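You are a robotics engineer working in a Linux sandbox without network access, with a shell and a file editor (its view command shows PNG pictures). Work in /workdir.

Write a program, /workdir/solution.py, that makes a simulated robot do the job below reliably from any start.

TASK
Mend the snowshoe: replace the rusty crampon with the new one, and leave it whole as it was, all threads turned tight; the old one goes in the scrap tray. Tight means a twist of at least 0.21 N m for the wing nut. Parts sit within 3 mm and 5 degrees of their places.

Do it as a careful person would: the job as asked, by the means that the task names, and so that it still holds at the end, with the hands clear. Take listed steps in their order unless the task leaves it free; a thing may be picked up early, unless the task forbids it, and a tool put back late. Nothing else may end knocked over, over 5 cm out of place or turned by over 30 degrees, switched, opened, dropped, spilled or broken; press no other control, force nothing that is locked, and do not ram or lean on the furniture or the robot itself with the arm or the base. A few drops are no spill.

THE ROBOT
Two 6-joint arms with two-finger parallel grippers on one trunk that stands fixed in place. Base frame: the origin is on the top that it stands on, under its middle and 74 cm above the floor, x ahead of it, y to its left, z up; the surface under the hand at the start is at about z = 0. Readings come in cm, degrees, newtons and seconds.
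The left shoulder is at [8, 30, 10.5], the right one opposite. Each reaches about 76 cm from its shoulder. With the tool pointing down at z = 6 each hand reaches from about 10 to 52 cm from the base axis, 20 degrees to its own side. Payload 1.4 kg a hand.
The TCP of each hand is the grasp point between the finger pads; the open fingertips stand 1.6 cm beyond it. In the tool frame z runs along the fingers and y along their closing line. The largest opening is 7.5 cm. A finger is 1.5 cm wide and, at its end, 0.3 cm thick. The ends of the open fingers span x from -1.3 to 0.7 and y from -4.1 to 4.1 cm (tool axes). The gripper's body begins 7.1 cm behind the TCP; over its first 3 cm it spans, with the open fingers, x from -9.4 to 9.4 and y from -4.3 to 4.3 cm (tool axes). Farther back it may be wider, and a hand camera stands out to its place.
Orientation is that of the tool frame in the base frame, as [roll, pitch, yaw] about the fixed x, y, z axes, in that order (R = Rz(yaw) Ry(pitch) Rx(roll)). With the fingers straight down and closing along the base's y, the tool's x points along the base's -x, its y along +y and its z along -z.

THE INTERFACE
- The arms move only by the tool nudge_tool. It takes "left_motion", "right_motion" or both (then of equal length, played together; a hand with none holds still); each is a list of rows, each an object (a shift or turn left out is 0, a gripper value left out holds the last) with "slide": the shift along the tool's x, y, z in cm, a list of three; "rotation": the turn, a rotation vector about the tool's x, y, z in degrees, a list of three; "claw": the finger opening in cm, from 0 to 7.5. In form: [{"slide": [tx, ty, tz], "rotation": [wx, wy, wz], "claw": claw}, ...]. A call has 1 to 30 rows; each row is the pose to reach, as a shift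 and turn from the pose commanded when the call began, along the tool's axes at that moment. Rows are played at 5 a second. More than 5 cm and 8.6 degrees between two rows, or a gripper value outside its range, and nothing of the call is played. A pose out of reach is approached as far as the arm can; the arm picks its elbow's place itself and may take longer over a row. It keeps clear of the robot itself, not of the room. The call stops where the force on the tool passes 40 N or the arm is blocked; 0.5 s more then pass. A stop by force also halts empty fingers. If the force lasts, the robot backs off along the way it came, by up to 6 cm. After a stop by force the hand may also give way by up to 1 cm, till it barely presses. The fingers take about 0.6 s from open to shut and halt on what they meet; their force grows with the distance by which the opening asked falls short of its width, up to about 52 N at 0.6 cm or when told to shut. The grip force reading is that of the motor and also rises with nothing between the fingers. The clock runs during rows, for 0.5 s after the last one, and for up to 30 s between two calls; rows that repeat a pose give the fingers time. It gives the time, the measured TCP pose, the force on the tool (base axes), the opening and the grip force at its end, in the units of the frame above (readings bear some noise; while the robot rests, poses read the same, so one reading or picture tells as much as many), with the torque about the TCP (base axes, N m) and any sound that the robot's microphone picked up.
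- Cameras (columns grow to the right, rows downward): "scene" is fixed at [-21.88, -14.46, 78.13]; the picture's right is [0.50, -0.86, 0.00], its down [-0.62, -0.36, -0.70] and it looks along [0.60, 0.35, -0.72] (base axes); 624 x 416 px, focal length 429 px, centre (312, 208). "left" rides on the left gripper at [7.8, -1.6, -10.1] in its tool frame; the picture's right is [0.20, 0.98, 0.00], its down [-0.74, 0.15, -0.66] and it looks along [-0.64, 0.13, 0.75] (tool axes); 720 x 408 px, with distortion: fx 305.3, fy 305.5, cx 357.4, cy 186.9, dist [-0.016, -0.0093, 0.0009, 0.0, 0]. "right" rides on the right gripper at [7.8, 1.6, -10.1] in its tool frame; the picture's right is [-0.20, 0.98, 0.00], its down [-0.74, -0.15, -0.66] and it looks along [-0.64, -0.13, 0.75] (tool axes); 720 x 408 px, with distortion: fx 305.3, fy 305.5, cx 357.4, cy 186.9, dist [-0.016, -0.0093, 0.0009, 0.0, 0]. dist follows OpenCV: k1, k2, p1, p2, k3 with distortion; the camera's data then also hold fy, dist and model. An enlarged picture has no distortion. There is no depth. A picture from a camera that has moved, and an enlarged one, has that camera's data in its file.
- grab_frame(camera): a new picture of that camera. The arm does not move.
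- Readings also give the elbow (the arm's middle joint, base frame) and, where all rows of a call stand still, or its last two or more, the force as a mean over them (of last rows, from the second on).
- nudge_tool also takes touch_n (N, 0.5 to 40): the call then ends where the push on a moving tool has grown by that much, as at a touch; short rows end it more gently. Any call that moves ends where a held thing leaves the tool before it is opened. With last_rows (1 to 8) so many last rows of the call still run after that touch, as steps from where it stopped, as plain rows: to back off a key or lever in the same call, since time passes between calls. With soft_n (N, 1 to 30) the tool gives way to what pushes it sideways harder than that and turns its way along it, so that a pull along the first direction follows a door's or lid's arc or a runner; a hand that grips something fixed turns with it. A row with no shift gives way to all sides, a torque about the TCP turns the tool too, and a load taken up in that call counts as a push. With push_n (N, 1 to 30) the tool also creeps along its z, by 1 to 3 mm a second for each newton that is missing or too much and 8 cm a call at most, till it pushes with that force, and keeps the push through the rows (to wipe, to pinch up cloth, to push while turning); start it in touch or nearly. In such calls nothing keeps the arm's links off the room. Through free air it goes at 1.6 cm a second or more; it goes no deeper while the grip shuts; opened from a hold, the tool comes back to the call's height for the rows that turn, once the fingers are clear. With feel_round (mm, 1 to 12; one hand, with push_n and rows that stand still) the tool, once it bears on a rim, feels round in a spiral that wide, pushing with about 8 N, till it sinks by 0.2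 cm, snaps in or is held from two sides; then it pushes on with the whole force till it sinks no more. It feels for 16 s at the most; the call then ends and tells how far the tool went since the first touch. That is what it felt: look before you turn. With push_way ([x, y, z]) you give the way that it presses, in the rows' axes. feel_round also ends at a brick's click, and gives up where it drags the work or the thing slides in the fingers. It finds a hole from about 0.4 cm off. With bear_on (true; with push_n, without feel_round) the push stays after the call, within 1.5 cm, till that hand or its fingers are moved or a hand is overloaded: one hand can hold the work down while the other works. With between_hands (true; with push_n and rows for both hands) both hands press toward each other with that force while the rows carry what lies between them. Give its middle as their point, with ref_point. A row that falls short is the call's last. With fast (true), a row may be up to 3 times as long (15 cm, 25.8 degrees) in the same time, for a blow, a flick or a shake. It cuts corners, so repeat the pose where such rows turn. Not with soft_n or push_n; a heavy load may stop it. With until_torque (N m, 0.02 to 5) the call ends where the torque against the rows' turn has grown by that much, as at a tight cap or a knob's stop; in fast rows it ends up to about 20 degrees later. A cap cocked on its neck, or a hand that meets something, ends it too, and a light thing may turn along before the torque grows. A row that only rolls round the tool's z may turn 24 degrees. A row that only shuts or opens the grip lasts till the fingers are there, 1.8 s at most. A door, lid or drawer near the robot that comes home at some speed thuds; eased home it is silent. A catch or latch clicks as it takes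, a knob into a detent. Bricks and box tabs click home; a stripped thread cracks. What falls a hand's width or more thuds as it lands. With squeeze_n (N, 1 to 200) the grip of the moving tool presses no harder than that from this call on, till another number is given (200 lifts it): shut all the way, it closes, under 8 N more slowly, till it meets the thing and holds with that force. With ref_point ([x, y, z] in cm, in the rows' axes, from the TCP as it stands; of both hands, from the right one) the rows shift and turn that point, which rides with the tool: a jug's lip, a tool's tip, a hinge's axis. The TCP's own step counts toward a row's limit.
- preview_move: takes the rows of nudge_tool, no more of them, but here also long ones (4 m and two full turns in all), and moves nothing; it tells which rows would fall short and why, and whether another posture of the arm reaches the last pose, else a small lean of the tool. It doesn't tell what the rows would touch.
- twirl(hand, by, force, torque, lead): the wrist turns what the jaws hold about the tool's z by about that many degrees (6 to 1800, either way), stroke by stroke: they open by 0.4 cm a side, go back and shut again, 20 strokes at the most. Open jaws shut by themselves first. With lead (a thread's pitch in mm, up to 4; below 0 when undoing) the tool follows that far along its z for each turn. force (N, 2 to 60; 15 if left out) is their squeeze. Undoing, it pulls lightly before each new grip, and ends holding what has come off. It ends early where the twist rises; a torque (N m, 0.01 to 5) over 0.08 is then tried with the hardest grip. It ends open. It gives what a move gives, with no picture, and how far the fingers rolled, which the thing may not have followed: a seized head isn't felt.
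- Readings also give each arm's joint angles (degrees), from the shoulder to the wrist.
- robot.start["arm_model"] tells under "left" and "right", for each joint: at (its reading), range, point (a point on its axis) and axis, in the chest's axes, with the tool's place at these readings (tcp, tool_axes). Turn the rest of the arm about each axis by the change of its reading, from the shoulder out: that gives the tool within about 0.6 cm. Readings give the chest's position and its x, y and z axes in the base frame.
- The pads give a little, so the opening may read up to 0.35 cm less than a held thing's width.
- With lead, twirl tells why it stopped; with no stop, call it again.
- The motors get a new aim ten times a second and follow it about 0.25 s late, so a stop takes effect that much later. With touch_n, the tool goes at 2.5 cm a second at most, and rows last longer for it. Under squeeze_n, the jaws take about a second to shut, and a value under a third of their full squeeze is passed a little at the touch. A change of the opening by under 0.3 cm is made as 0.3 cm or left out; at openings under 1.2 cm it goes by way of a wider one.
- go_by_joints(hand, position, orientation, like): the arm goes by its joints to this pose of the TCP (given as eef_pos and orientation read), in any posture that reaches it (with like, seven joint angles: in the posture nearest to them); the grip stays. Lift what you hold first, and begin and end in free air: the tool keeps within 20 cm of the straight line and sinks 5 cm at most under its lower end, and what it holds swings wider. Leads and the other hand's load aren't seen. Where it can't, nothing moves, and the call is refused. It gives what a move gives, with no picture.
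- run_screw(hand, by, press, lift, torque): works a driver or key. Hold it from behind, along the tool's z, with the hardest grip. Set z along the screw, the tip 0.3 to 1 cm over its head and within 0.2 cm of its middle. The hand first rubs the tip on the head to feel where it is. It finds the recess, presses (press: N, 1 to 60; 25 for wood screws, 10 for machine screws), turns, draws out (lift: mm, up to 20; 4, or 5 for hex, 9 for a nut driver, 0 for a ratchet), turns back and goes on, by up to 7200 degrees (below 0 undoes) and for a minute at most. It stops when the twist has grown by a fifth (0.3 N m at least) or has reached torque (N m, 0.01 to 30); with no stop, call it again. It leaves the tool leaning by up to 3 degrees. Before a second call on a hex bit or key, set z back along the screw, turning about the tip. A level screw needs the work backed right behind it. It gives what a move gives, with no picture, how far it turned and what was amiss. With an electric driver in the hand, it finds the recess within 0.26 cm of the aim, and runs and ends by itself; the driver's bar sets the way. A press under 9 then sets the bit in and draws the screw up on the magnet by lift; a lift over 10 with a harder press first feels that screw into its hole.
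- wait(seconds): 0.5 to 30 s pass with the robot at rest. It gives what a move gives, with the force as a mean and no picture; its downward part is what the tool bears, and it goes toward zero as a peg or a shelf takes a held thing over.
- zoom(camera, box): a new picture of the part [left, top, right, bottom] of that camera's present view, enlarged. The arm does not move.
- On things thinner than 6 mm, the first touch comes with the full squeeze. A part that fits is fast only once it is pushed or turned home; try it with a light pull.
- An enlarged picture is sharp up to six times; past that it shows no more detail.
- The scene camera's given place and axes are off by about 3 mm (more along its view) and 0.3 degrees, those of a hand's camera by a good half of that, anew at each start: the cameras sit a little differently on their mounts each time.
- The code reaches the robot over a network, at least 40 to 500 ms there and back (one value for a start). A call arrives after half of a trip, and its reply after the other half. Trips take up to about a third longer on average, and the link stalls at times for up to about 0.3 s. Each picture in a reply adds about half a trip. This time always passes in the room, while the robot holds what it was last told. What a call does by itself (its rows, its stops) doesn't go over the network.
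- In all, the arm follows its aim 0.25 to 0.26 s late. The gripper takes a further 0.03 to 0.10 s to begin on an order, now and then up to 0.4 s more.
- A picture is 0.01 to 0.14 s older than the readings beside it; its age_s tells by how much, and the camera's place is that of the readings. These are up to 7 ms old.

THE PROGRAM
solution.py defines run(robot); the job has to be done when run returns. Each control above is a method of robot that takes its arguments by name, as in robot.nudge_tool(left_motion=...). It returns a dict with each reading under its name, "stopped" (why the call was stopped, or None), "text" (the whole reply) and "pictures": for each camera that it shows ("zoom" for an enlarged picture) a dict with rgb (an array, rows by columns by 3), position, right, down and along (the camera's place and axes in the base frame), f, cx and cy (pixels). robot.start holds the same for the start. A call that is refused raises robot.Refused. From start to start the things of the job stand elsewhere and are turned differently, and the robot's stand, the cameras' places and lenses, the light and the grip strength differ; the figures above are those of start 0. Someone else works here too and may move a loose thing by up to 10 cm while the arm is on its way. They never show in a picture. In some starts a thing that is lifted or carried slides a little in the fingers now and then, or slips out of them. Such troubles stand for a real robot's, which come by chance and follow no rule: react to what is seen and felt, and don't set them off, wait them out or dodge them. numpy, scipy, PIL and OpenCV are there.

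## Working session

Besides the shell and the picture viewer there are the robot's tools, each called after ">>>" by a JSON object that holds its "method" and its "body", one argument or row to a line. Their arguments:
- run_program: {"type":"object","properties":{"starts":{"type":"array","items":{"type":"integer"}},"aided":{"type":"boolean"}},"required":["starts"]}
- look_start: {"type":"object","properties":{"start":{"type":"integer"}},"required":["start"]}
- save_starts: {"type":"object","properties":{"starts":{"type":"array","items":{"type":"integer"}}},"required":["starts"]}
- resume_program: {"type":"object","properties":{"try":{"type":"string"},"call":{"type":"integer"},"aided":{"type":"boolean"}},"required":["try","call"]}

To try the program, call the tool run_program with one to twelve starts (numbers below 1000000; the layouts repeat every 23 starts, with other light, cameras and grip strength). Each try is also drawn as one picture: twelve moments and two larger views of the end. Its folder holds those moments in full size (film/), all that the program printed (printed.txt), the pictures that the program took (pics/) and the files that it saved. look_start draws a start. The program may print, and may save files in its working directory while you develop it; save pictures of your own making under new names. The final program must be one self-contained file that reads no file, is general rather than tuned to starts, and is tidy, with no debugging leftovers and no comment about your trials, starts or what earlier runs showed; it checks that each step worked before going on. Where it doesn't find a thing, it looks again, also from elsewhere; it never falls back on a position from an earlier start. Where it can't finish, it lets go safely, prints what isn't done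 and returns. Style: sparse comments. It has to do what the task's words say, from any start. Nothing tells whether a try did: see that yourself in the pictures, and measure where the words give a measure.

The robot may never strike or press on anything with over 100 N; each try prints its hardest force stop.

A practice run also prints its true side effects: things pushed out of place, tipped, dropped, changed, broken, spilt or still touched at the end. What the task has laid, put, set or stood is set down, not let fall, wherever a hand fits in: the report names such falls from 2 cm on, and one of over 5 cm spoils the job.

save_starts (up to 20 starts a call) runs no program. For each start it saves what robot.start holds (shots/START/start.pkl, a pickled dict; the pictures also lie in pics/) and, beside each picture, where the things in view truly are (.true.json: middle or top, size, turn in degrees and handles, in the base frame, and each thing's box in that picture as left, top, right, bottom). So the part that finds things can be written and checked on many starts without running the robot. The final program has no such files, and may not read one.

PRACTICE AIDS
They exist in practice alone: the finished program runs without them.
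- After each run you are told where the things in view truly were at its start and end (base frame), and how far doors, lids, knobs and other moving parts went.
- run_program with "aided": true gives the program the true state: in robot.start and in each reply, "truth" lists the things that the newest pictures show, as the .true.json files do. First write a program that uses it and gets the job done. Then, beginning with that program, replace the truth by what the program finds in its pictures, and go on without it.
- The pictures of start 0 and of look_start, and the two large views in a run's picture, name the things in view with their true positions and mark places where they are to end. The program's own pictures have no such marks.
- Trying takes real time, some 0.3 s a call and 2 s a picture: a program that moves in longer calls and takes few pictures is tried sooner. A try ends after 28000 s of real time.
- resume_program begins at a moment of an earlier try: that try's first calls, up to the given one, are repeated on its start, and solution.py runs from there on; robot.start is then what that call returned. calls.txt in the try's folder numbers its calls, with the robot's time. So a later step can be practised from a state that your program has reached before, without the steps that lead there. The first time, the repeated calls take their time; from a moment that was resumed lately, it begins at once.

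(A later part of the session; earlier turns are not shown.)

```bash
cd /workdir && wc -l src/*.py dbg.py e13.py && cat build.sh && cat src/a_geom.py src/b_body.py src/c_parts.py
```

```text
   95 src/a_geom.py
   91 src/b_body.py
  141 src/c_parts.py
  160 src/d_view.py
  252 src/e_arm.py
   92 src/f_find.py
  503 src/g_job.py
   65 dbg.py
   32 e13.py
 1431 total
#!/bin/bash
# usage: build.sh [experiment.py]
cd /workdir
if [ -n "$1" ]; then cat $(ls src/*.py | grep -v z_run) dbg.py $1 > solution.py; else cat src/*.py > solution.py; fi
python3 -m py_compile solution.py
"""Replace the rusty crampon of a snowshoe. Lengths are in cm, angles in degrees, poses are 4x4 matrices."""
from collections import namedtuple

import cv2
import numpy as np
from scipy.spatial import ConvexHull
from scipy.spatial.transform import Rotation


# ---------------------------------------------------------------- poses

def turn(vector):
    return Rotation.from_rotvec(vector, degrees=True).as_matrix()


def turn_vector(matrix):
    return Rotation.from_matrix(matrix[:3, :3]).as_rotvec(degrees=True)


def pose(position=(0, 0, 0), axes=np.eye(3)):
    result = np.eye(4)
    result[:3, :3], result[:3, 3] = axes, position
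    return result


def flat(x, y, z, yaw=0.0):
    return pose((x, y, z), turn((0, 0, yaw)))


def inv(frame):
    return pose(-frame[:3, :3].T @ frame[:3, 3], frame[:3, :3].T)


def apply(frame, points):
    return np.asarray(points, float) @ frame[:3, :3].T + frame[:3, 3]


def wrap(angle, period=360.0):
    return (angle + period / 2) % period - period / 2


def yaw_of(frame):
    return np.degrees(np.arctan2(frame[1, 0] - frame[0, 1], frame[0, 0] + frame[1, 1]))


def tilt_of(frame):
    return np.degrees(np.arccos(np.clip(frame[2, 2], -1, 1)))


def unit(vectors):
    return vectors / np.maximum(np.linalg.norm(vectors, axis=-1, keepdims=True), 1e-9)


def norm(vector):
    return float(np.linalg.norm(vector))


def nudge(step):
    return pose(step[:3], turn(step[3:]))


def levelled(frame, z):
    return flat(frame[0, 3], frame[1, 3], z, yaw_of(frame))


def difference(a, b):
    return np.r_[a[:3, 3] - b[:3, 3], turn_vector(a[:3, :3] @ b[:3, :3].T)]


def distance(a, b):
    return norm(a[:3, 3] - b[:3, 3])


def shifted(frame, change):
    """The pose moved along (and turned about) the base's axes."""
    change = np.r_[change, np.zeros(6 - len(change))]
    return pose(frame[:3, 3] + change[:3], turn(change[3:]) @ frame[:3, :3])


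def raised(frame, height):
    return shifted(frame, (0, 0, height))


def line(a, b, step=2.0, angle=7.5):
    change = difference(b, a)
    count = int(max(1, np.ceil(norm(change[:3]) / step), np.ceil(norm(change[3:]) / angle)))
    return [shifted(a, change * k / count) for k in range(1, count + 1)]


def grid(*axes):
    return np.stack(np.meshgrid(*axes, indexing='ij'), -1).reshape(-1, len(axes))


def span(half, step):
    return np.arange(-round(half / step), round(half / step) + 1) * step


# ---------------------------------------------------------------- shapes

# Typical looks as (log red/green, log green/blue, weighted log brightness); ANY and CHROME have none.
ANY, CHROME, BLUE, BLACK, GREY, RUST, YELLOW, ORANGE, RED, WOOD, HOLE = range(11)
LOOKS = np.array([[0, 0, 0], [0, 0, 0], [-0.8, -0.3, -0.2], [0.03, 0.08, -0.35], [0.03, 0.08, 0.0],
                  [0.55, 0.35, -0.25], [0.15, 1.4, 0.1], [0.7, 0.9, 0.0], [1.2, 0.2, -0.1],
                  [0.22, 0.5, 0.15], [0.1, 0.2, -0.5]])


class Body:
    """Convex solids, and points sampled along their edges."""

    def __init__(self, spacing):
        self.spacing = spacing
        self.solids = []
        self.samples = np.zeros((0, 15))

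    def _sample(self, a, b, normal_a, normal_b, sharp, inner=-1):
        length = norm(b - a)
        count = max(1, round(length / self.spacing))
        rows = [[*(a + (b - a) * (k + 0.5) / count), *(b - a) / length, *normal_a, *normal_b,
                 sharp, inner, length / count / self.spacing] for k in range(count)]
        self.samples = np.vstack([self.samples, rows])

    def solid(self, points, colour, edges=True):
        points = np.array(points, float)
        hull = ConvexHull(points)
        centre = points.mean(0)
        planes = np.unique(hull.equations.round(6), axis=0)
        self.solids.append((planes, centre, np.linalg.norm(points - centre, axis=1).max(), colour))
        normals = hull.equations[:, :3]
        for i, corners in enumerate(hull.simplices if edges else []):
            for k, j in enumerate(hull.neighbors[i]):
                bend = normals[i] @ normals[j]
                if j > i and bend < 0.9999:
                    self._sample(*points[np.delete(corners, k)], normals[i], normals[j], bend < 0.85)

    def box(self, xs, ys, zs, colour, edges=True):
        self.solid([(x, y, z) for x in xs for y in ys for z in zs], colour, edges)

    def rod(self, stations, colour, sides=16, edges=True):
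        """A solid of revolution through (centre, radius) stations."""
        axis = unit(np.subtract(stations[-1][0], stations[0][0]).astype(float))
        u = unit(np.cross(axis, (0, 1, 0) if abs(axis[1]) < 0.9 else (1, 0, 0)))
        angles = np.arange(sides) * 2 * np.pi / sides
        circle = np.outer(np.cos(angles), u) + np.outer(np.sin(angles), np.cross(axis, u))
        self.solid(np.vstack([np.add(c, r * circle) for c, r in stations]), colour, edges)

    def seam(self, points, inner=-1):
        """A line on a face that looks up."""
        points = np.array(points, float)
            self._sample(a, b, (0, 0, 1), (0, 0, 1), True, inner)

    def ring(self, x, y, z, radius):
        angles = np.linspace(0, 2 * np.pi, 21)
        self.seam(np.c_[x + radius * np.cos(angles), y + radius * np.sin(angles), np.full(21, z)], ANY)


def clearance(balls, things):
    """The least room between any of the balls (x, y, z, radius) and the things, for each set of balls."""
    room = np.full(balls.shape[:-1], np.inf)
    for body, frame in things:
        local = apply(inv(frame), balls[..., :3])
        for planes, *_ in body.solids:
            room = np.minimum(room, (local @ planes[:, :3].T + planes[:, 3]).max(-1) - balls[..., 3])
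    return room.min(-1)


def cast(origin, rays, things):
    """Depth, colour and normal of the first solid along each ray."""
    depth = np.full(len(rays), np.inf)
    colours = np.full(len(rays), ANY)
    normals = np.zeros((len(rays), 3))
    for body, frame in things:
        start, ways = apply(inv(frame), origin), rays @ frame[:3, :3]
        for planes, centre, radius, colour in body.solids:
            along = ways @ (centre - start)
            near = np.flatnonzero(norm(centre - start) ** 2 - along ** 2 < radius ** 2)
            if not len(near):
                continue
            slope = ways[near] @ planes[:, :3].T
            t = -(planes[:, :3] @ start + planes[:, 3] + 0.002) / np.where(slope == 0, 1e-12, slope)
            entries = np.where(slope < 0, t, -np.inf)
            entry, leave = entries.max(1), np.where(slope >= 0, t, np.inf).min(1)
            hit = (entry < leave) & (entry > 0) & (entry < depth[near])
            depth[near[hit]], colours[near[hit]] = entry[hit], colour
            normals[near[hit]] = planes[entries[hit].argmax(1), :3] @ frame[:3, :3].T
    return depth, colours, normals


PLATE_Z, DECK_Z, TRAY_FLOOR = 7.8, -0.68, 0.4
STUDS = (-3.4, 3.4)
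STUD_TOP = 2.0
CRAMPON_THICK, BAR_THICK = 0.3, 0.5
KEY = (1.2, -1.7)
FRAME_HALF = [(-26.8, 0.7, -0.81), (-25.07, 3.96, -0.81), (-19.27, 6.6, -0.81), (7.5, 6.6, -0.81),
              (12.5, 5.53, -2.0), (15.8, 2.47, -3.8)]
FRAME_LOOP = np.array(FRAME_HALF + [(x, -y, z) for x, y, z in FRAME_HALF[::-1]])


def make_shoe():
    """The snowshoe about the middle of its binding plate's face, with x toward the nose."""
    body = Body(0.3)
    body.solid([(x * (5.69 - dx), y * (3.39 - dy), z) for x in (-1, 1) for y in (-1, 1)
                for dx, dy, z in ((0.11, 0.11, 0), (0, 0.11, -0.11), (0.11, 0, -0.11), (0, 0.11, -0.39),
                                  (0.11, 0, -0.39), (0.11, 0.11, -0.5))], BLACK)
    body.rod([((*KEY, 0), 0.3), ((*KEY, 0.4), 0.3), ((*KEY, 0.65), 0.18)], ORANGE)
    for a, b in zip(FRAME_LOOP, np.roll(FRAME_LOOP, 1, 0)):
        body.rod([(a, 0.75), (b, 0.75)], BLUE)
    deck = [(-6.45, 6.6), (-19.27, 6.6), (-26.4, 0.3)]
    body.solid([(x, s * y, z) for x, y in deck for s in (-1, 1) for z in (DECK_Z - 0.2, DECK_Z)], BLACK)
    body.solid([(x, s * y, z + dz) for x, y, z in FRAME_HALF[3:] for s in (-1, 1) for dz in (-0.1, 0.1)], BLACK, False)
    body.box((-1.61, 1.61), (-6.6, 6.6), (-0.92, -0.62), BLACK)
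    for s in (-1, 1):
        for x in (-8.05, -14.15):
            body.rod([((x - 1.15, s * 6.6, -0.81), 0.85), ((x + 1.15, s * 6.6, -0.81), 0.85)], BLACK, edges=False)
            body.ring(x + 0.1, s * 4.85, DECK_Z + 0.08, 0.34)
        for xs in ((-9.3, -12.9), (-15.4, -19.0)):
            body.seam([(x, s * 5.85, DECK_Z + 0.01) for x in xs])
        body.solid([(x, s * y + dy, z) for x, y in ((-12.1, 1.95), (-18.0, 2.9)) for dy in (-0.12, 0.12)
                    for z in (DECK_Z, DECK_Z + 1.0)], BLACK, False)
    return body


def make_stud():
    body = Body(0.08)
    body.rod([((0, 0, 0), 0.3), ((0, 0, STUD_TOP - 0.15), 0.3), ((0, 0, STUD_TOP), 0.2)], CHROME)
    return body


def make_crampon(colour):
    body = Body(0.2)
    body.box((-5.4, 5.4), (-2.7, 2.7), (0, CRAMPON_THICK), colour)
    for s in (-1, 1):
        ys = (s * 2.7, s * 2.45)
        body.box((-1.6, 1.6), ys, (CRAMPON_THICK, 1.29), colour)
        for x in (-4.4, -2.5, 2.5):
            body.solid([(x + k * half, y, z) for k in (-1, 1) for y in ys
                        for half, z in ((0.79, CRAMPON_THICK), (0.15, 1.49))], colour)
        body.solid([(x, s * 1.8 + k * half, z) for k in (-1, 1) for x in (5.15, 5.4)
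                    for half, z in ((0.9, CRAMPON_THICK), (0.15, 2.09))], colour)
    for x, y in ((STUDS[0], 0), (STUDS[1], 0), KEY):
        body.ring(x, y, CRAMPON_THICK, 0.375)
    return body


def make_bar():
    body = Body(0.15)
    body.box((-4.6, 4.6), (-1.05, 1.05), (0, BAR_THICK), YELLOW)
    body.solid([(x * (0.79 - dx), y * (0.79 - dy), z) for x in (-1, 1) for y in (-1, 1)
                for dx, dy, z in ((0.06, 0.06, 2.25), (0, 0.06, 2.19), (0.06, 0, 2.19), (0, 0.06, 0.4), (0.06, 0, 0.4))],
               YELLOW)
    for x in STUDS:
        body.ring(x, 0, BAR_THICK, 0.375)
    return body


def make_nut():
    body = Body(0.1)
    body.rod([((0, 0, 0), 0.863), ((0, 0, 1.3), 0.863)], CHROME, 24)
    body.ring(0, 0, 1.3, 0.33)
    wing = ((0.53, 1.3), (0.9, 2.48), (1.495, 2.48), (1.495, 1.1), (0.81, 0.56), (0.53, 0.56))
    for s in (-1, 1):
        body.solid([(s * x, y, z) for y in (-0.195, 0.195) for x, z in wing], CHROME)
    return body


def make_tray():
    body = Body(0.5)
    body.box((-8, 8), (-6, 6), (0, TRAY_FLOOR), RED)
    for s in (-1, 1):
        body.box((-8, 8), (s * 5.7, s * 6), (0, 3.2), RED)
        body.box((s * 7.7, s * 8), (-6, 6), (0, 3.2), RED)
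    return body


def make_leaflet():
    body = Body(1.0)
    body.solid([(x, y, z) for x in (-21, 21) for y, z in ((-9.65, 0), (3.8, 26.5), (9.65, 0))], GREY)
    return body


def make_block(xs, ys, zs):
    body = Body(1.0)
    body.box(xs, ys, zs, ANY, False)
    return body


def make_mast():
    body = make_block((-19, -6), (-9, 9), (60, 74))
    body.rod([((0, 0, 0), 5.0), ((0, 0, 6), 5.0), ((0, 0, 10), 3.3)], ANY, edges=False)
    body.rod([((0, 0, 9), 2.0), ((-13, 0, 62), 3.2)], ANY, edges=False)
    return body


def make_base():
    """The room that an arm's foot and shoulder claim, about its first axis."""
    body = make_block((-4, 2.3), (-10.2, 10.2), (0, 7.5))
    body.rod([((0.5, 0, 0), 5.0), ((0.5, 0, 15), 5.0)], ANY, edges=False)
    return body


def make_hand():
    """The gripper's body and the camera, as seen from afar."""
    body = make_block((-9.4, 0.7), (-5.5, 5.5), (-14, -5.9))
    body.box((0, 10), (-3, 3), (-14, -9), ANY, False)
    return body


def make_finger(side):
    body = Body(0.15)
    tip = [(x, y, 1.43) for x in (0.63, -0.52) for y in (0, 0.25)]
    knee = [(x, y, -1.14) for x in (0.61, -2.85) for y in (0.08, 0.73)]
    root = [(0.6, 0.355, -5.4), (-6.4, 0.355, -5.4), (0.54, 2.56, -5.4), (-6.4, 1.28, -5.4)]
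    body.solid(np.multiply(tip + knee, (1, side, 1)), BLACK)
    body.solid(np.multiply(knee + root, (1, side, 1)), BLACK)
    body.box((-9.4, 0.7), (side * -4.0, side * 2.6), (-9.0, -5.9), BLACK, False)
    return body


SHOE, STUD, BAR, NUT = make_shoe(), make_stud(), make_bar(), make_nut()
OLD, NEW, TRAY, LEAFLET = make_crampon(RUST), make_crampon(GREY), make_tray(), make_leaflet()
CRADLE = make_block((-28, 8), (-9.7, 9.7), (-PLATE_Z, 0))
MAST, BASE, HAND = make_mast(), make_base(), make_hand()
FINGERS = {side: make_finger(side) for side in (-1, 1)}


def fingers(gap, tool=np.eye(4)):
    return [(body, tool @ pose((0, side * gap / 2, 0))) for side, body in FINGERS.items()]
```

```bash
cd /workdir && cat src/d_view.py src/f_find.py
```

```text
# ---------------------------------------------------------------- pictures

class View:
    """An undistorted picture with its camera's pose."""

    def __init__(self, picture):
        self.f, self.centre = picture['f'], np.array([picture['cx'], picture['cy']], float)
        self.rgb = picture['rgb']
        if 'dist' in picture:
            given = np.array([[self.f, 0, picture['cx']], [0, picture['fy'], picture['cy']], [0, 0, 1]])
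            plain = np.array([[self.f, 0, picture['cx']], [0, self.f, picture['cy']], [0, 0, 1]])
            self.rgb = cv2.undistort(self.rgb, given, np.array(picture['dist'], float), None, plain)
        axes = np.column_stack([picture['right'], picture['down'], picture['along']])
        self.frame = pose(picture['position'], Rotation.from_matrix(axes).as_matrix())
        self.size = np.array(self.rgb.shape[1::-1])
        logs = np.log(cv2.GaussianBlur(self.rgb.astype(np.float32), (0, 0), 0.8) + 14)
        red, green, blue = np.moveaxis(logs, 2, 0)
        self.look = np.dstack([red - green, green - blue, 0.5 * (logs.mean(2) - np.log(115))]).astype(np.float32)

    def project(self, points):
        local = (np.asarray(points, float) - self.frame[:3, 3]) @ self.frame[:3, :3]
        return self.centre + self.f * local[..., :2] / np.maximum(local[..., 2:], 0.1)

    def rays(self, pixels):
        plane = (np.asarray(pixels, float) - self.centre) / self.f
        return unit(np.concatenate([plane, np.ones_like(plane[..., :1])], -1)) @ self.frame[:3, :3].T

    def on_level(self, pixels, z):
        rays = self.rays(pixels)
        return self.frame[:3, 3] + rays * (z - self.frame[2, 3]) / np.minimum(rays[..., 2:], -1e-3)

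    def shows(self, pixels, margin=0):
        return np.all((pixels >= margin) & (pixels <= self.size - 1 - margin), axis=-1)


def pick(image, pixels):
    return cv2.remap(image, pixels[..., 0].astype(np.float32), pixels[..., 1].astype(np.float32),
                     cv2.INTER_LINEAR, borderMode=cv2.BORDER_REPLICATE)


class Outline:
    """The edges of some things as a view should show them, with the contrast expected across each."""

    def __init__(self, view, things, others=(), ground=ANY, anywhere=False):
        eye = view.frame[:3, 3]
        points, tangents, weights, inner = [], [], [], []
        for body, frame in things:
            s = body.samples
            to_eye = apply(inv(frame), eye) - s[:, :3]
            front_a, front_b = (s[:, 6:9] * to_eye).sum(1) > 0, (s[:, 9:12] * to_eye).sum(1) > 0
            s = s[np.where(s[:, 12] > 0, front_a | front_b, front_a != front_b)]
            points.append(apply(frame, s[:, :3]))
            tangents.append(s[:, 3:6] @ frame[:3, :3].T)
            inner.append(s[:, 13].astype(int))
            weights.append(s[:, 14])
        points, tangents, weights, inner = map(np.concatenate, (points, tangents, weights, inner))
        pixels = view.project(points)
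        distance = np.linalg.norm(points - eye, axis=1)
        scene = [*things, *others]
        along = (view.project(points + 0.01 * tangents) - pixels) * distance[:, None] / (0.01 * view.f)
        weights = weights * np.minimum(np.linalg.norm(along, axis=1), 1)
        normals = unit(along[:, ::-1] * (1, -1))
        keep = (view.shows(pixels, 4) | anywhere) & ((points - eye) @ view.frame[:3, 2] > 1)
        keep[keep] = cast(eye, unit(points[keep] - eye), scene)[0] > distance[keep] - 0.04
        points, pixels, normals, weights, inner = (v[keep] for v in (points, pixels, normals, weights, inner))
        (depth_a, colour_a, face_a), (depth_b, colour_b, face_b) = (
            cast(eye, view.rays(pixels + side * normals), scene) for side in (-1.5, 1.5))
        colour_a[np.isinf(depth_a)] = colour_b[np.isinf(depth_b)] = ground
        colour_b = np.where(inner >= 0, inner, colour_b)
        known = (colour_a > CHROME) & (colour_b > CHROME) & (colour_a != colour_b)
        alike = (colour_a == colour_b) & (inner < 0)
        weights = weights * np.where(alike, 0.4 * ((face_a * face_b).sum(1) < 0.85), 1)
        contrast = unit(LOOKS[colour_b] - LOOKS[colour_a]) * known[:, None]
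        keep = weights > 0.05
        self.points, self.pixels, self.normals, self.weights, self.contrast, self.known, self.alike = (
            v[keep] for v in (points, pixels, normals, weights, contrast, known, alike))

    def strength(self, steps):
        """How well colour steps (edge, ..., 3) across the edges agree with what is expected, from 0 to 1."""
        shape = (-1,) + (1,) * (steps.ndim - 2)
        size = np.linalg.norm(steps, axis=-1)
        signed = (steps * self.contrast.reshape(*shape, 3)).sum(-1)
        value = np.where(self.known.reshape(shape), np.maximum(1.4 * signed - 0.4 * size, 0), size)
        return value / (value + 0.15)


def search(view, outline, moves, blur):
    """Scores the outline after each of the rigid moves; blur is the slack in pixels."""
    soft = cv2.GaussianBlur(view.look, (0, 0), blur)
    gx, gy = (cv2.Sobel(soft, cv2.CV_32F, *order) * blur / 3.2 for order in ((1, 0), (0, 1)))
    scores = []
    for chunk in np.array_split(np.asarray(moves), len(moves) // 400 + 1):
        points = np.einsum('mij,nj->nmi', chunk[:, :3, :3], outline.points) + chunk[:, :3, 3]
        pixels = view.project(points)
        nx, ny = outline.normals.T[:, :, None, None]
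        dx, dy = pick(gx, pixels), pick(gy, pixels)
        value = outline.strength(dx * nx + dy * ny) - 0.7 * outline.strength(dy * nx - dx * ny)
        scores.append(outline.weights @ (value * view.shows(pixels)) / outline.weights.sum())
    return np.concatenate(scores)


def edge_profiles(view, outline, reach):
    """Edge strength along each normal, at its local peaks, and the offsets of those peaks in pixels."""
    offsets = np.arange(-reach - 3, reach + 4.0)
    line = outline.pixels[:, None] + offsets[:, None] * outline.normals[:, None]
    side = outline.normals[:, None, ::-1] * (1, -1)
    values = sum(pick(view.look, line + k * side) for k in (-1.5, 0, 1.5)) / 3
    value = outline.strength(0.5 * (values[:, 3:-1] + values[:, 4:] - values[:, 1:-3] - values[:, :-4]))
    value *= view.shows(line[:, 2:-2], 2)
    before, here, after = value[:, :-2], value[:, 1:-1], value[:, 2:]
    peak = (here > before) & (here >= after)
    shift = 0.5 * (before - after) / np.minimum(before - 2 * here + after, -1e-6)
    return here * peak, offsets[3:-3] + shift * peak


Fit = namedtuple('Fit', 'frame share spread')


def fit(view, parts, frame, slack, others=(), ground=ANY, reaches=(10, 5, 3)):
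    """Refines the pose of a rigid group of parts by their edges.

    slack gives the prior's spread along and about the group's own axes. Returns the pose, the share of edges
    that were found where it puts them, and the pose's covariance.
    """
    prior, stiffness = frame, np.diag(1 / np.square(slack))
    for reach in reaches:
        outline = Outline(view, [(body, frame @ place) for body, place in parts], others, ground)
        counted = outline.weights * ~outline.alike
        if counted.sum() < 8:
            return Fit(prior, 0.0, np.linalg.inv(stiffness))
        local = apply(inv(frame), outline.points)
        slopes = np.transpose([((view.project(apply(frame @ nudge(step * 0.01), local)) - outline.pixels)
                                * outline.normals).sum(1) / 0.01 for step in np.eye(6)])
        peaks, offsets = edge_profiles(view, outline, reach)
        away = inv(prior) @ frame
        away = np.r_[away[:3, 3], turn_vector(away)]
        step = np.zeros(6)
        for width in np.geomspace(reach * 0.6, max(0.8, reach * 0.2), 8):
            miss = offsets - (slopes @ step)[:, None]
            pull = peaks ** 2 * np.exp(-0.5 * (miss / width) ** 2)
            pull /= pull.sum(1, keepdims=True) + 0.03
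            weights = 0.25 * outline.weights * pull.sum(1)
            target = (pull * offsets).sum(1) / np.maximum(pull.sum(1), 1e-9)
            spread = np.linalg.inv(slopes.T @ (slopes * weights[:, None]) + stiffness)
            step = spread @ (slopes.T @ (weights * target) - stiffness @ away)
        frame = frame @ nudge(step)
    found = (peaks * (np.abs(offsets - (slopes @ step)[:, None]) < 1.5)).max(1) > 0.25
    return Fit(frame, float(counted @ found / counted.sum()), spread)


def catch(view, parts, frame, steps, blur, others=(), ground=ANY):
    """The best of some steps (along and about the group's own axes) from a rough pose."""
    outline = Outline(view, [(body, frame @ place) for body, place in parts], others, ground)
    if len(outline.points) < 8:
        return frame
    moved = np.tile(np.eye(4), (len(steps), 1, 1))
    moved[:, :3, :3], moved[:, :3, 3] = turn(steps[:, 3:]), steps[:, :3]
    return frame @ moved[search(view, outline, frame @ moved @ inv(frame), blur).argmax()]


# ---------------------------------------------------------------- finding things

TABLE_AREA = ((0, 85), (-50, 85))
Pattern = namedtuple('Pattern', 'body colour inside outside cell yaws')


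def border(half_x, half_y, z, step):
    points = grid(np.linspace(-half_x, half_x, round(2 * half_x / step) + 1),
                  np.linspace(-half_y, half_y, round(2 * half_y / step) + 1), [z])
    return points[(np.abs(points[:, :2]) > (half_x - 1e-6, half_y - 1e-6)).any(1)]


def frame_points(scale):
    ends = zip(FRAME_LOOP, np.roll(FRAME_LOOP, 1, 0))
    points = np.vstack([np.linspace(a, b, int(norm(b - a) / 1.5) + 1, endpoint=False) for a, b in ends])
    return (points - (-5.5, 0, 0)) * (1 + scale / 21, 1 + scale / 6.6, 1) + (-5.5, 0, 0)


def leaflet_points(xs, shares):
    return np.array([(x, -9.65 + 13.45 * max(share, 0) + 30 * min(share, 0), 26.5 * max(share, 0))
                     for x in xs for share in shares])


SHOE_PATTERN = Pattern(SHOE, BLUE, frame_points(0), np.vstack([frame_points(-2.5), frame_points(2.5)])[::2], 0.5,
                       np.arange(0, 360, 3))
TRAY_PATTERN = Pattern(TRAY, RED, np.vstack([border(7.3, 5.3, 3, 2), grid(span(5, 2.5), span(3, 3), [1.5])]),
                       border(10, 8, 3, 2), 0.5, np.arange(0, 180, 6))
NEW_PATTERN = Pattern(NEW, GREY, grid(span(4.5, 1.5), span(1.8, 1.8), [0.5]), border(7.2, 4.5, 0.5, 1.5), 0.5,
                      np.arange(0, 180, 9))
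LEAFLET_PATTERN = Pattern(LEAFLET, GREY, leaflet_points(span(19.5, 3.9), np.linspace(0.05, 0.95, 7)),
                          np.vstack([leaflet_points((-23, 23), np.linspace(0.05, 0.95, 14)),
                                     leaflet_points(span(20, 2.5), (-0.06, 1.07))]), 1.0, np.arange(-180, 0, 3))


def tinted(view, colour):
    red_green, green_blue, brightness = np.moveaxis(view.look, 2, 0)
    if colour == BLUE:
        return (red_green < -0.25) & (brightness > -0.7)
    if colour == RED:
        return (red_green > 0.65) & (green_blue < 0.4)
    if colour == RUST:
        return (red_green > 0.32) & (green_blue < 0.55)
    if colour == YELLOW:
        return (green_blue > 0.85) & (red_green < 0.45)
    return (np.abs(red_green) < 0.14) & (green_blue < 0.27) & (brightness > -0.3)


def hidden(view, things, step=4):
    """Which pixels the things cover."""
    columns, rows = (np.arange(step / 2, size, step) for size in view.size)
    depth = cast(view.frame[:3, 3], view.rays(grid(rows, columns)[:, ::-1]), things)[0]
    covered = np.isfinite(depth).reshape(len(rows), len(columns)).astype(np.uint8)
    return cv2.resize(cv2.dilate(covered, np.ones((3, 3))), tuple(view.size), interpolation=cv2.INTER_NEAREST) > 0


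def spots(view, pattern, z, things, area=TABLE_AREA, count=4):
    """The poses at height z where a pattern's colour fits best, with their scores, best first."""
    evidence = np.where(hidden(view, things), 0, np.where(tinted(view, pattern.colour), 1, -1)).astype(np.float32)
    evidence = cv2.GaussianBlur(evidence, (0, 0), 1.0)
    points = np.vstack([pattern.inside, pattern.outside])
    weights = np.repeat([1 / len(pattern.inside), -1 / len(pattern.outside)],
                        [len(pattern.inside), len(pattern.outside)]) / 2
    pad = int(np.linalg.norm(points[:, :2], axis=1).max() / pattern.cell) + 2
    xs, ys = (np.arange(low - pad * pattern.cell, high + pad * pattern.cell, pattern.cell) for low, high in area)
    levels = np.round(points[:, 2] * 2) / 2
    maps = {}
    for level in np.unique(levels):
        cells = grid(xs, ys, [z + level]).reshape(len(xs), len(ys), 3)
        pixels = view.project(cells)
        maps[level] = pick(evidence, pixels) * view.shows(pixels) * ((cells - view.frame[:3, 3]) @ view.frame[:3, 2] > 1)
    scores = np.zeros((len(pattern.yaws), len(xs) - 2 * pad, len(ys) - 2 * pad), np.float32)
    for score, yaw in zip(scores, pattern.yaws):
        offsets = np.round(apply(flat(0, 0, 0, yaw), points)[:, :2] / pattern.cell).astype(int) + pad
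        for (i, j), level, weight in zip(offsets, levels, weights):
            score += np.float32(weight) * maps[level][i:i + score.shape[0], j:j + score.shape[1]]
    found = []
    for _ in range(count):
        k, i, j = np.unravel_index(scores.argmax(), scores.shape)
        found.append((flat(xs[i + pad], ys[j + pad], z, pattern.yaws[k]), float(scores[k, i, j])))
        similar = np.abs(wrap(pattern.yaws - pattern.yaws[k])) < 40
        scores[similar, max(i - 6, 0):i + 7, max(j - 6, 0):j + 7] = -1
    return found


def confirm(view, parts, guess, things, reach, angle, slack):
    """Fits the edges of parts that stand level, from a rough pose."""
    step = norm(guess[:3, 3] - view.frame[:3, 3]) / view.f * 3
    steps = grid(span(reach, max(step, reach / 12)), span(reach, max(step, reach / 12)), [0], [0], [0], span(angle, 3))
    guess = catch(view, parts, guess, steps, 3, things, WOOD)
    return fit(view, parts, guess, slack, things, WOOD, (10, 6, 4, 3))
```

```bash
cd /workdir && cat src/e_arm.py
```

```text
# ---------------------------------------------------------------- arms

JOINTS = [0, 1, 3, 4, 5, 6]
JOINT_MARGINS = np.array([5, 5, 12, 3.5, 5, 6])
FINGERTIP = 1.43
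CLOSE_BOX = [130, 0, 590, 260]
WIDE_BOX = [40, 0, 680, 362]
# Spread of the unseen errors: joint zeros, finger place, base shift and yaw, shoulder and elbow sag.
ERROR_SPREAD = np.array([2.0] * 6 + [0.15] * 3 + [0.7, 0.7, 0.3, 0.7] + [1.0] * 2)
ERROR_DRIFT = np.array([0.04, 0.02, 0.02, 0.04, 0.04, 0.06] + [0.002] * 3 + [0.04, 0.04, 0.03, 0.04] + [0.0] * 2)
FINGER_BALLS = np.vstack([np.linspace(a, b, count) for a, b, count in (
    ((0, 0.1, 1.0, 0.5), (0.2, 0.3, -1.1, 0.45), 3), ((-1.2, 0.2, 0, 0.45), (-6, 0.8, -5.4, 0.5), 6),
    ((0.2, 0.7, -2.2, 0.45), (0.1, 2.1, -5.4, 0.5), 3), ((-1.5, 0.5, -2.2, 0.5), (-3, 1.4, -5.4, 0.6), 3),
    ((-8.6, 0.7, -6.7, 0.9), (0, 1.8, -6.7, 0.9), 5))])
HAND_BALLS = np.array([(x, s * y, z, r) for s in (-1, 1) for x, y, z, r in (
    (-4, 2, -9.5, 3.0), (-7.5, 2.5, -8.7, 2.0), (-0.5, 2.7, -8.5, 1.6), (3.5, 0.8, -12, 1.8), (8.3, 1.2, -10.8, 2.1))])


class Unfinished(Exception):
    """A step could not be done."""


def hand_pose(position, heading):
    """Fingers down, the camera looking toward heading."""
    return pose(position, turn((0, 0, heading)) @ np.diag([-1.0, 1, -1]))


def heading_of(tool):
    return np.degrees(np.arctan2(-tool[1, 0], -tool[0, 0]))


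def wobbled(poses, angle, fade=True):
    """The poses leaning round in a cone about their origins, which shakes off the joints' friction."""
    sizes = np.linspace(angle, 0 if fade else angle, len(poses))
    phases = np.arange(len(poses)) * np.pi / 3
    return [shifted(frame, size * np.array([0, 0, 0, np.cos(phase), np.sin(phase), np.cos(phase + 0.8)]))
            for frame, size, phase in zip(poses, sizes, phases)]


def finger_balls(gap):
    finger = FINGER_BALLS + (0, gap / 2, 0, 0)
    return np.vstack([finger, finger * (1, -1, 1, 1)])


class Arm:
    """One arm, moved in true coordinates through a running estimate of its motors' errors."""

    def __init__(self, robot, side):
        self.robot, self.side, self.reply = robot, side, robot.start
        model = robot.start['arm_model'][side]
        chest = np.array(robot.start['chest position'], float)
        self.zero = np.array(model['at'])[JOINTS]
        self.limits = np.array(model['range'])[JOINTS]
        self.axes = unit(np.array(model['axis'])[JOINTS])
        self.points = np.array(model['point'])[JOINTS] + chest
        self.rest = pose(model['tcp'] + chest, Rotation.from_matrix(np.transpose(model['tool_axes'])).as_matrix())
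        self.error, self.spread = np.zeros(len(ERROR_SPREAD)), np.diag(ERROR_SPREAD ** 2)
        self.command = self.read
        view = View(robot.start['pictures'][side])
        view.frame = inv(self.read) @ view.frame
        offset = fit(view, fingers(self.gap), pose(), [0.2] * 3 + [0.1] * 3, reaches=(10, 6, 3, 3)).frame
        self.mount = inv(offset) @ view.frame

    @property
    def read(self):
        angles = self.reply[self.side + '_orientation']
        return pose(self.reply[self.side + '_eef_pos'], Rotation.from_euler('xyz', angles, degrees=True).as_matrix())

    @property
    def joints(self):
        return np.array(self.reply[self.side + '_joint angles'])[JOINTS]

    @property
    def gap(self):
        return self.reply[self.side + '_finger_gap']

    @property
    def tool(self):
        return shifted(self.read, self.error_terms(self.joints) @ self.error)

    @property
    def goal(self):
        return shifted(self.command, self.error_terms(self.joints) @ self.error)

    def bearing(self, frame):
        x, y = frame[:2, 3] - self.points[0, :2]
        return np.degrees(np.arctan2(y, x))

    def chain(self, joints):
        """The tool's pose, its slopes by each joint, and a point on each joint's axis."""
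        frame, axes, points = np.eye(4), [], []
        for axis, point, axes_turn in zip(self.axes, self.points, turn(self.axes * (joints - self.zero)[:, None])):
            axes.append(frame[:3, :3] @ axis)
            points.append(apply(frame, point))
            frame = frame @ pose(point - axes_turn @ point, axes_turn)
        frame, axes, points = frame @ self.rest, np.array(axes), np.array(points)
        return frame, np.vstack([np.radians(np.cross(axes, frame[:3, 3] - points)).T, axes.T]), points

    def solve(self, target, joints=None):
        """Joint angles that reach the pose, or None."""
        if joints is None:
            swing, roll = self.bearing(target), wrap(heading_of(target) - self.bearing(target))
            joints = np.array([swing * self.axes[0, 2], 25, 73, 82, 90, roll * self.axes[5, 2]])
        for _ in range(15):
            frame, slopes, _ = self.chain(joints)
            miss = difference(target, frame)
            if np.abs(miss).max() < 0.03:
                return joints
            step = np.linalg.solve(slopes.T @ slopes + 1e-4 * np.eye(6), slopes.T @ miss)
            joints = joints + step * min(1, 30 / np.abs(step).max())
        return None

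    def posture(self, target):
        """Joint angles well within their ranges that truly reach the pose, or None."""
        joints = self.solve(target) if norm(apply(target, (0, 0, -20)) - self.points[1]) < 60 else None
        if joints is not None:
            joints = self.solve(shifted(target, -self.error_terms(joints) @ self.error), joints)
        if joints is not None and np.all(np.abs(joints - self.limits.mean(1))
                                         < np.ptp(self.limits, axis=1) / 2 - JOINT_MARGINS):
            return joints
        return None

    def leaned(self, target, most=40):
        """The pose with the fingertips leaning outward just enough to be reached."""
        axis = turn((0, 0, self.bearing(target)))[:, 1]
        for lean in (0, 2, 5, 9, 14, 20, 26, 33, 40):
            trial = shifted(target, (0, 0, 0, *-lean * axis))
            if lean <= most and self.posture(trial) is not None:
                return trial
        return target

    def balls(self, joints, *extra):
        """Balls that cover the arm up to its fingers, and what else is given in the tool's frame."""
        frame, _, points = self.chain(joints)
        links = np.vstack([np.linspace(a, b, 5) for a, b in zip(points[1:4], points[[2, 3, 5]])])[2:]
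        hand = np.vstack([HAND_BALLS, *extra])
        return np.vstack([np.c_[links, np.full(len(links), 4.5)], np.c_[apply(frame, hand[:, :3]), hand[:, 3]]])

    def shape(self):
        """Solids that cover the arm as it stands."""
        frame, _, points = self.chain(self.joints)
        links = make_block(points[0, 0] + (-4, 4), points[0, 1] + (-10.5, 10.5), (0, 0.5))
        for a, b in zip([points[0] * (1, 1, 0), *points[1:4]], [points[0] + (0, 0, 7), *points[[2, 3, 5]]]):
            links.rod([(a - 3 * unit(b - a), 4.7), (b + 3 * unit(b - a), 4.7)], ANY, 8, False)
        return [(links, pose()), (HAND, frame), *fingers(self.gap, frame)]

    def error_terms(self, joints):
        frame, slopes, points = self.chain(joints)
        terms = np.zeros((6, len(ERROR_SPREAD)))
        terms[:, :6], terms[:3, 6:9], terms[:3, 9:12] = slopes, frame[:3, :3], np.eye(3)
        terms[:, 12] = *np.radians(np.cross((0, 0, 1), frame[:3, 3] - (30, 12, 0))), 0, 0, 1
        terms[:, 13:] = slopes[:, 1:3] * np.linalg.norm((points[4] - points[1:3])[:, :2], axis=1) / 30
        return terms

    def doubt(self):
        """The spread of the tool's true pose, along and about the base's axes."""
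        terms = self.error_terms(self.joints)
        return np.sqrt(np.diag(terms @ self.spread @ terms.T))

    def learn(self, view, known, seen):
        """Takes in that a thing seen at one pose is known to stand at another, and corrects the view."""
        terms = self.error_terms(self.joints)
        tool = known @ inv(seen.frame) @ view.tool
        lever = np.kron(np.eye(2), known[:3, :3])
        lever[:3, 3:] = np.radians(np.cross(known[:3, :3].T, tool[:3, 3] - known[:3, 3])).T
        noise = lever @ seen.spread @ lever.T + np.diag(np.repeat([0.02, 0.06], 3) ** 2)
        news = difference(tool, self.tool)
        self.spread += np.diag(ERROR_DRIFT ** 2)
        self.spread[9:13, 9:13] += np.diag(np.square([*news[:3], news[5]]))
        gain = self.spread @ terms.T @ np.linalg.inv(terms @ self.spread @ terms.T + noise)
        self.error += gain @ news
        self.spread -= gain @ terms @ self.spread
        view.tool, view.frame = self.tool, self.tool @ self.mount

    def look(self, box=CLOSE_BOX):
        view = View(self.robot.zoom(camera=self.side, box=box)['pictures']['zoom'])
        view.tool, view.frame = self.tool, self.tool @ self.mount
        return view

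    def send(self, commands, claws=None, **options):
        """Plays poses as the motors read them. Returns why it stopped early."""
        last, steps = self.command, []
        for command, claw in zip(commands, claws if isinstance(claws, list) else [claws] * len(commands)):
            steps += [(part, claw) for part in line(last, command, 4.8, 24 if options.get('fast') else 8.4)]
            last = command
        for first in range(0, len(steps), 30):
            rows = []
            for command, claw in steps[first:first + 30]:
                step = inv(self.command) @ command
                rows.append({'slide': step[:3, 3].tolist(), 'rotation': turn_vector(step).tolist()})
                if claw is not None:
                    rows[-1]['claw'] = float(claw)
            self.reply = self.robot.nudge_tool(**{self.side + '_motion': rows}, **options)
            lag = difference(self.read, command)
            short = 'out of reach' in self.reply['text'] or norm(lag[:3]) > 2.5 or norm(lag[3:]) > 15
            stopped = self.reply['stopped'] or ('it fell short' if short else None)
            self.command = self.read if stopped else command
            if stopped:
                return stopped
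        return None

    def play(self, poses, claws=None, **options):
        """Runs through true poses, with one opening or one for each pose."""
        joints, commands = self.joints, []
        for target in poses:
            solved = self.solve(target, joints)
            joints = joints if solved is None else solved
            commands.append(shifted(target, -self.error_terms(joints) @ self.error))
        return self.send(commands, claws, **options)

    def go(self, target, claw=None, step=2.0, **options):
        return self.play(line(self.goal, target, step), claw, **options)

    def settle(self, target, claw=None, within=0.1):
        target = self.leaned(target, 14)
        for _ in range(3):
            stopped = self.play(line(self.goal, target) + wobbled([target] * 19, 2.0), claw)
            self.command = self.read
            if stopped or distance(self.tool, target) < within:
                break
        return stopped

    def grip(self, claw, **options):
        return self.send([self.command], claw, **options)

    def route(self, goal, obstacles, extra):
        """The joint path to a posture that keeps best clear of the obstacles, and the least room on it."""
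        def rate(*stops):
            legs = [np.linspace(a, b, int(np.ceil(np.abs((b - a) / (4, 4, 5, 6, 6, 16)).max())) + 1)[1:]
                    for a, b in zip(stops, stops[1:])]
            path = np.vstack([stops[0], *legs])
            room = obstacles(np.array([self.balls(joints, *extra) for joints in path]))
            wanted = np.minimum(np.minimum(room[0] + 0.5 * np.arange(len(path)),
                                           room[-1] + 0.5 * np.arange(len(path))[::-1]), 3.0)
            return np.sum(np.maximum(wanted - room, 0) ** 2), path, (room - np.minimum(wanted, 0)).min()

        start = self.joints
        best = rate(start, goal)
        draws = np.random.default_rng(0)
        for attempt in range(150):
            if best[0] < 0.5 + 0.02 * attempt:
                break
            bends = [start + (goal - start) * share for share in draws.uniform(0, 0.5, 2) + (0, 0.5)]
            change = draws.normal(0, 1, 6) * (8, 12, 10, 0, 0, 0) * (1 + attempt / 60) + (0, -10, -5, 0, 0, 0)
            change[3] = -change[1] - change[2]
            low, high = self.limits.T + np.outer((1, -1), JOINT_MARGINS)
            trial = rate(start, *np.clip(bends + change, low, high), goal)
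            if trial[0] + 0.02 * len(trial[1]) < best[0] + 0.02 * len(best[1]):
                best = trial
        return best[1:]
```

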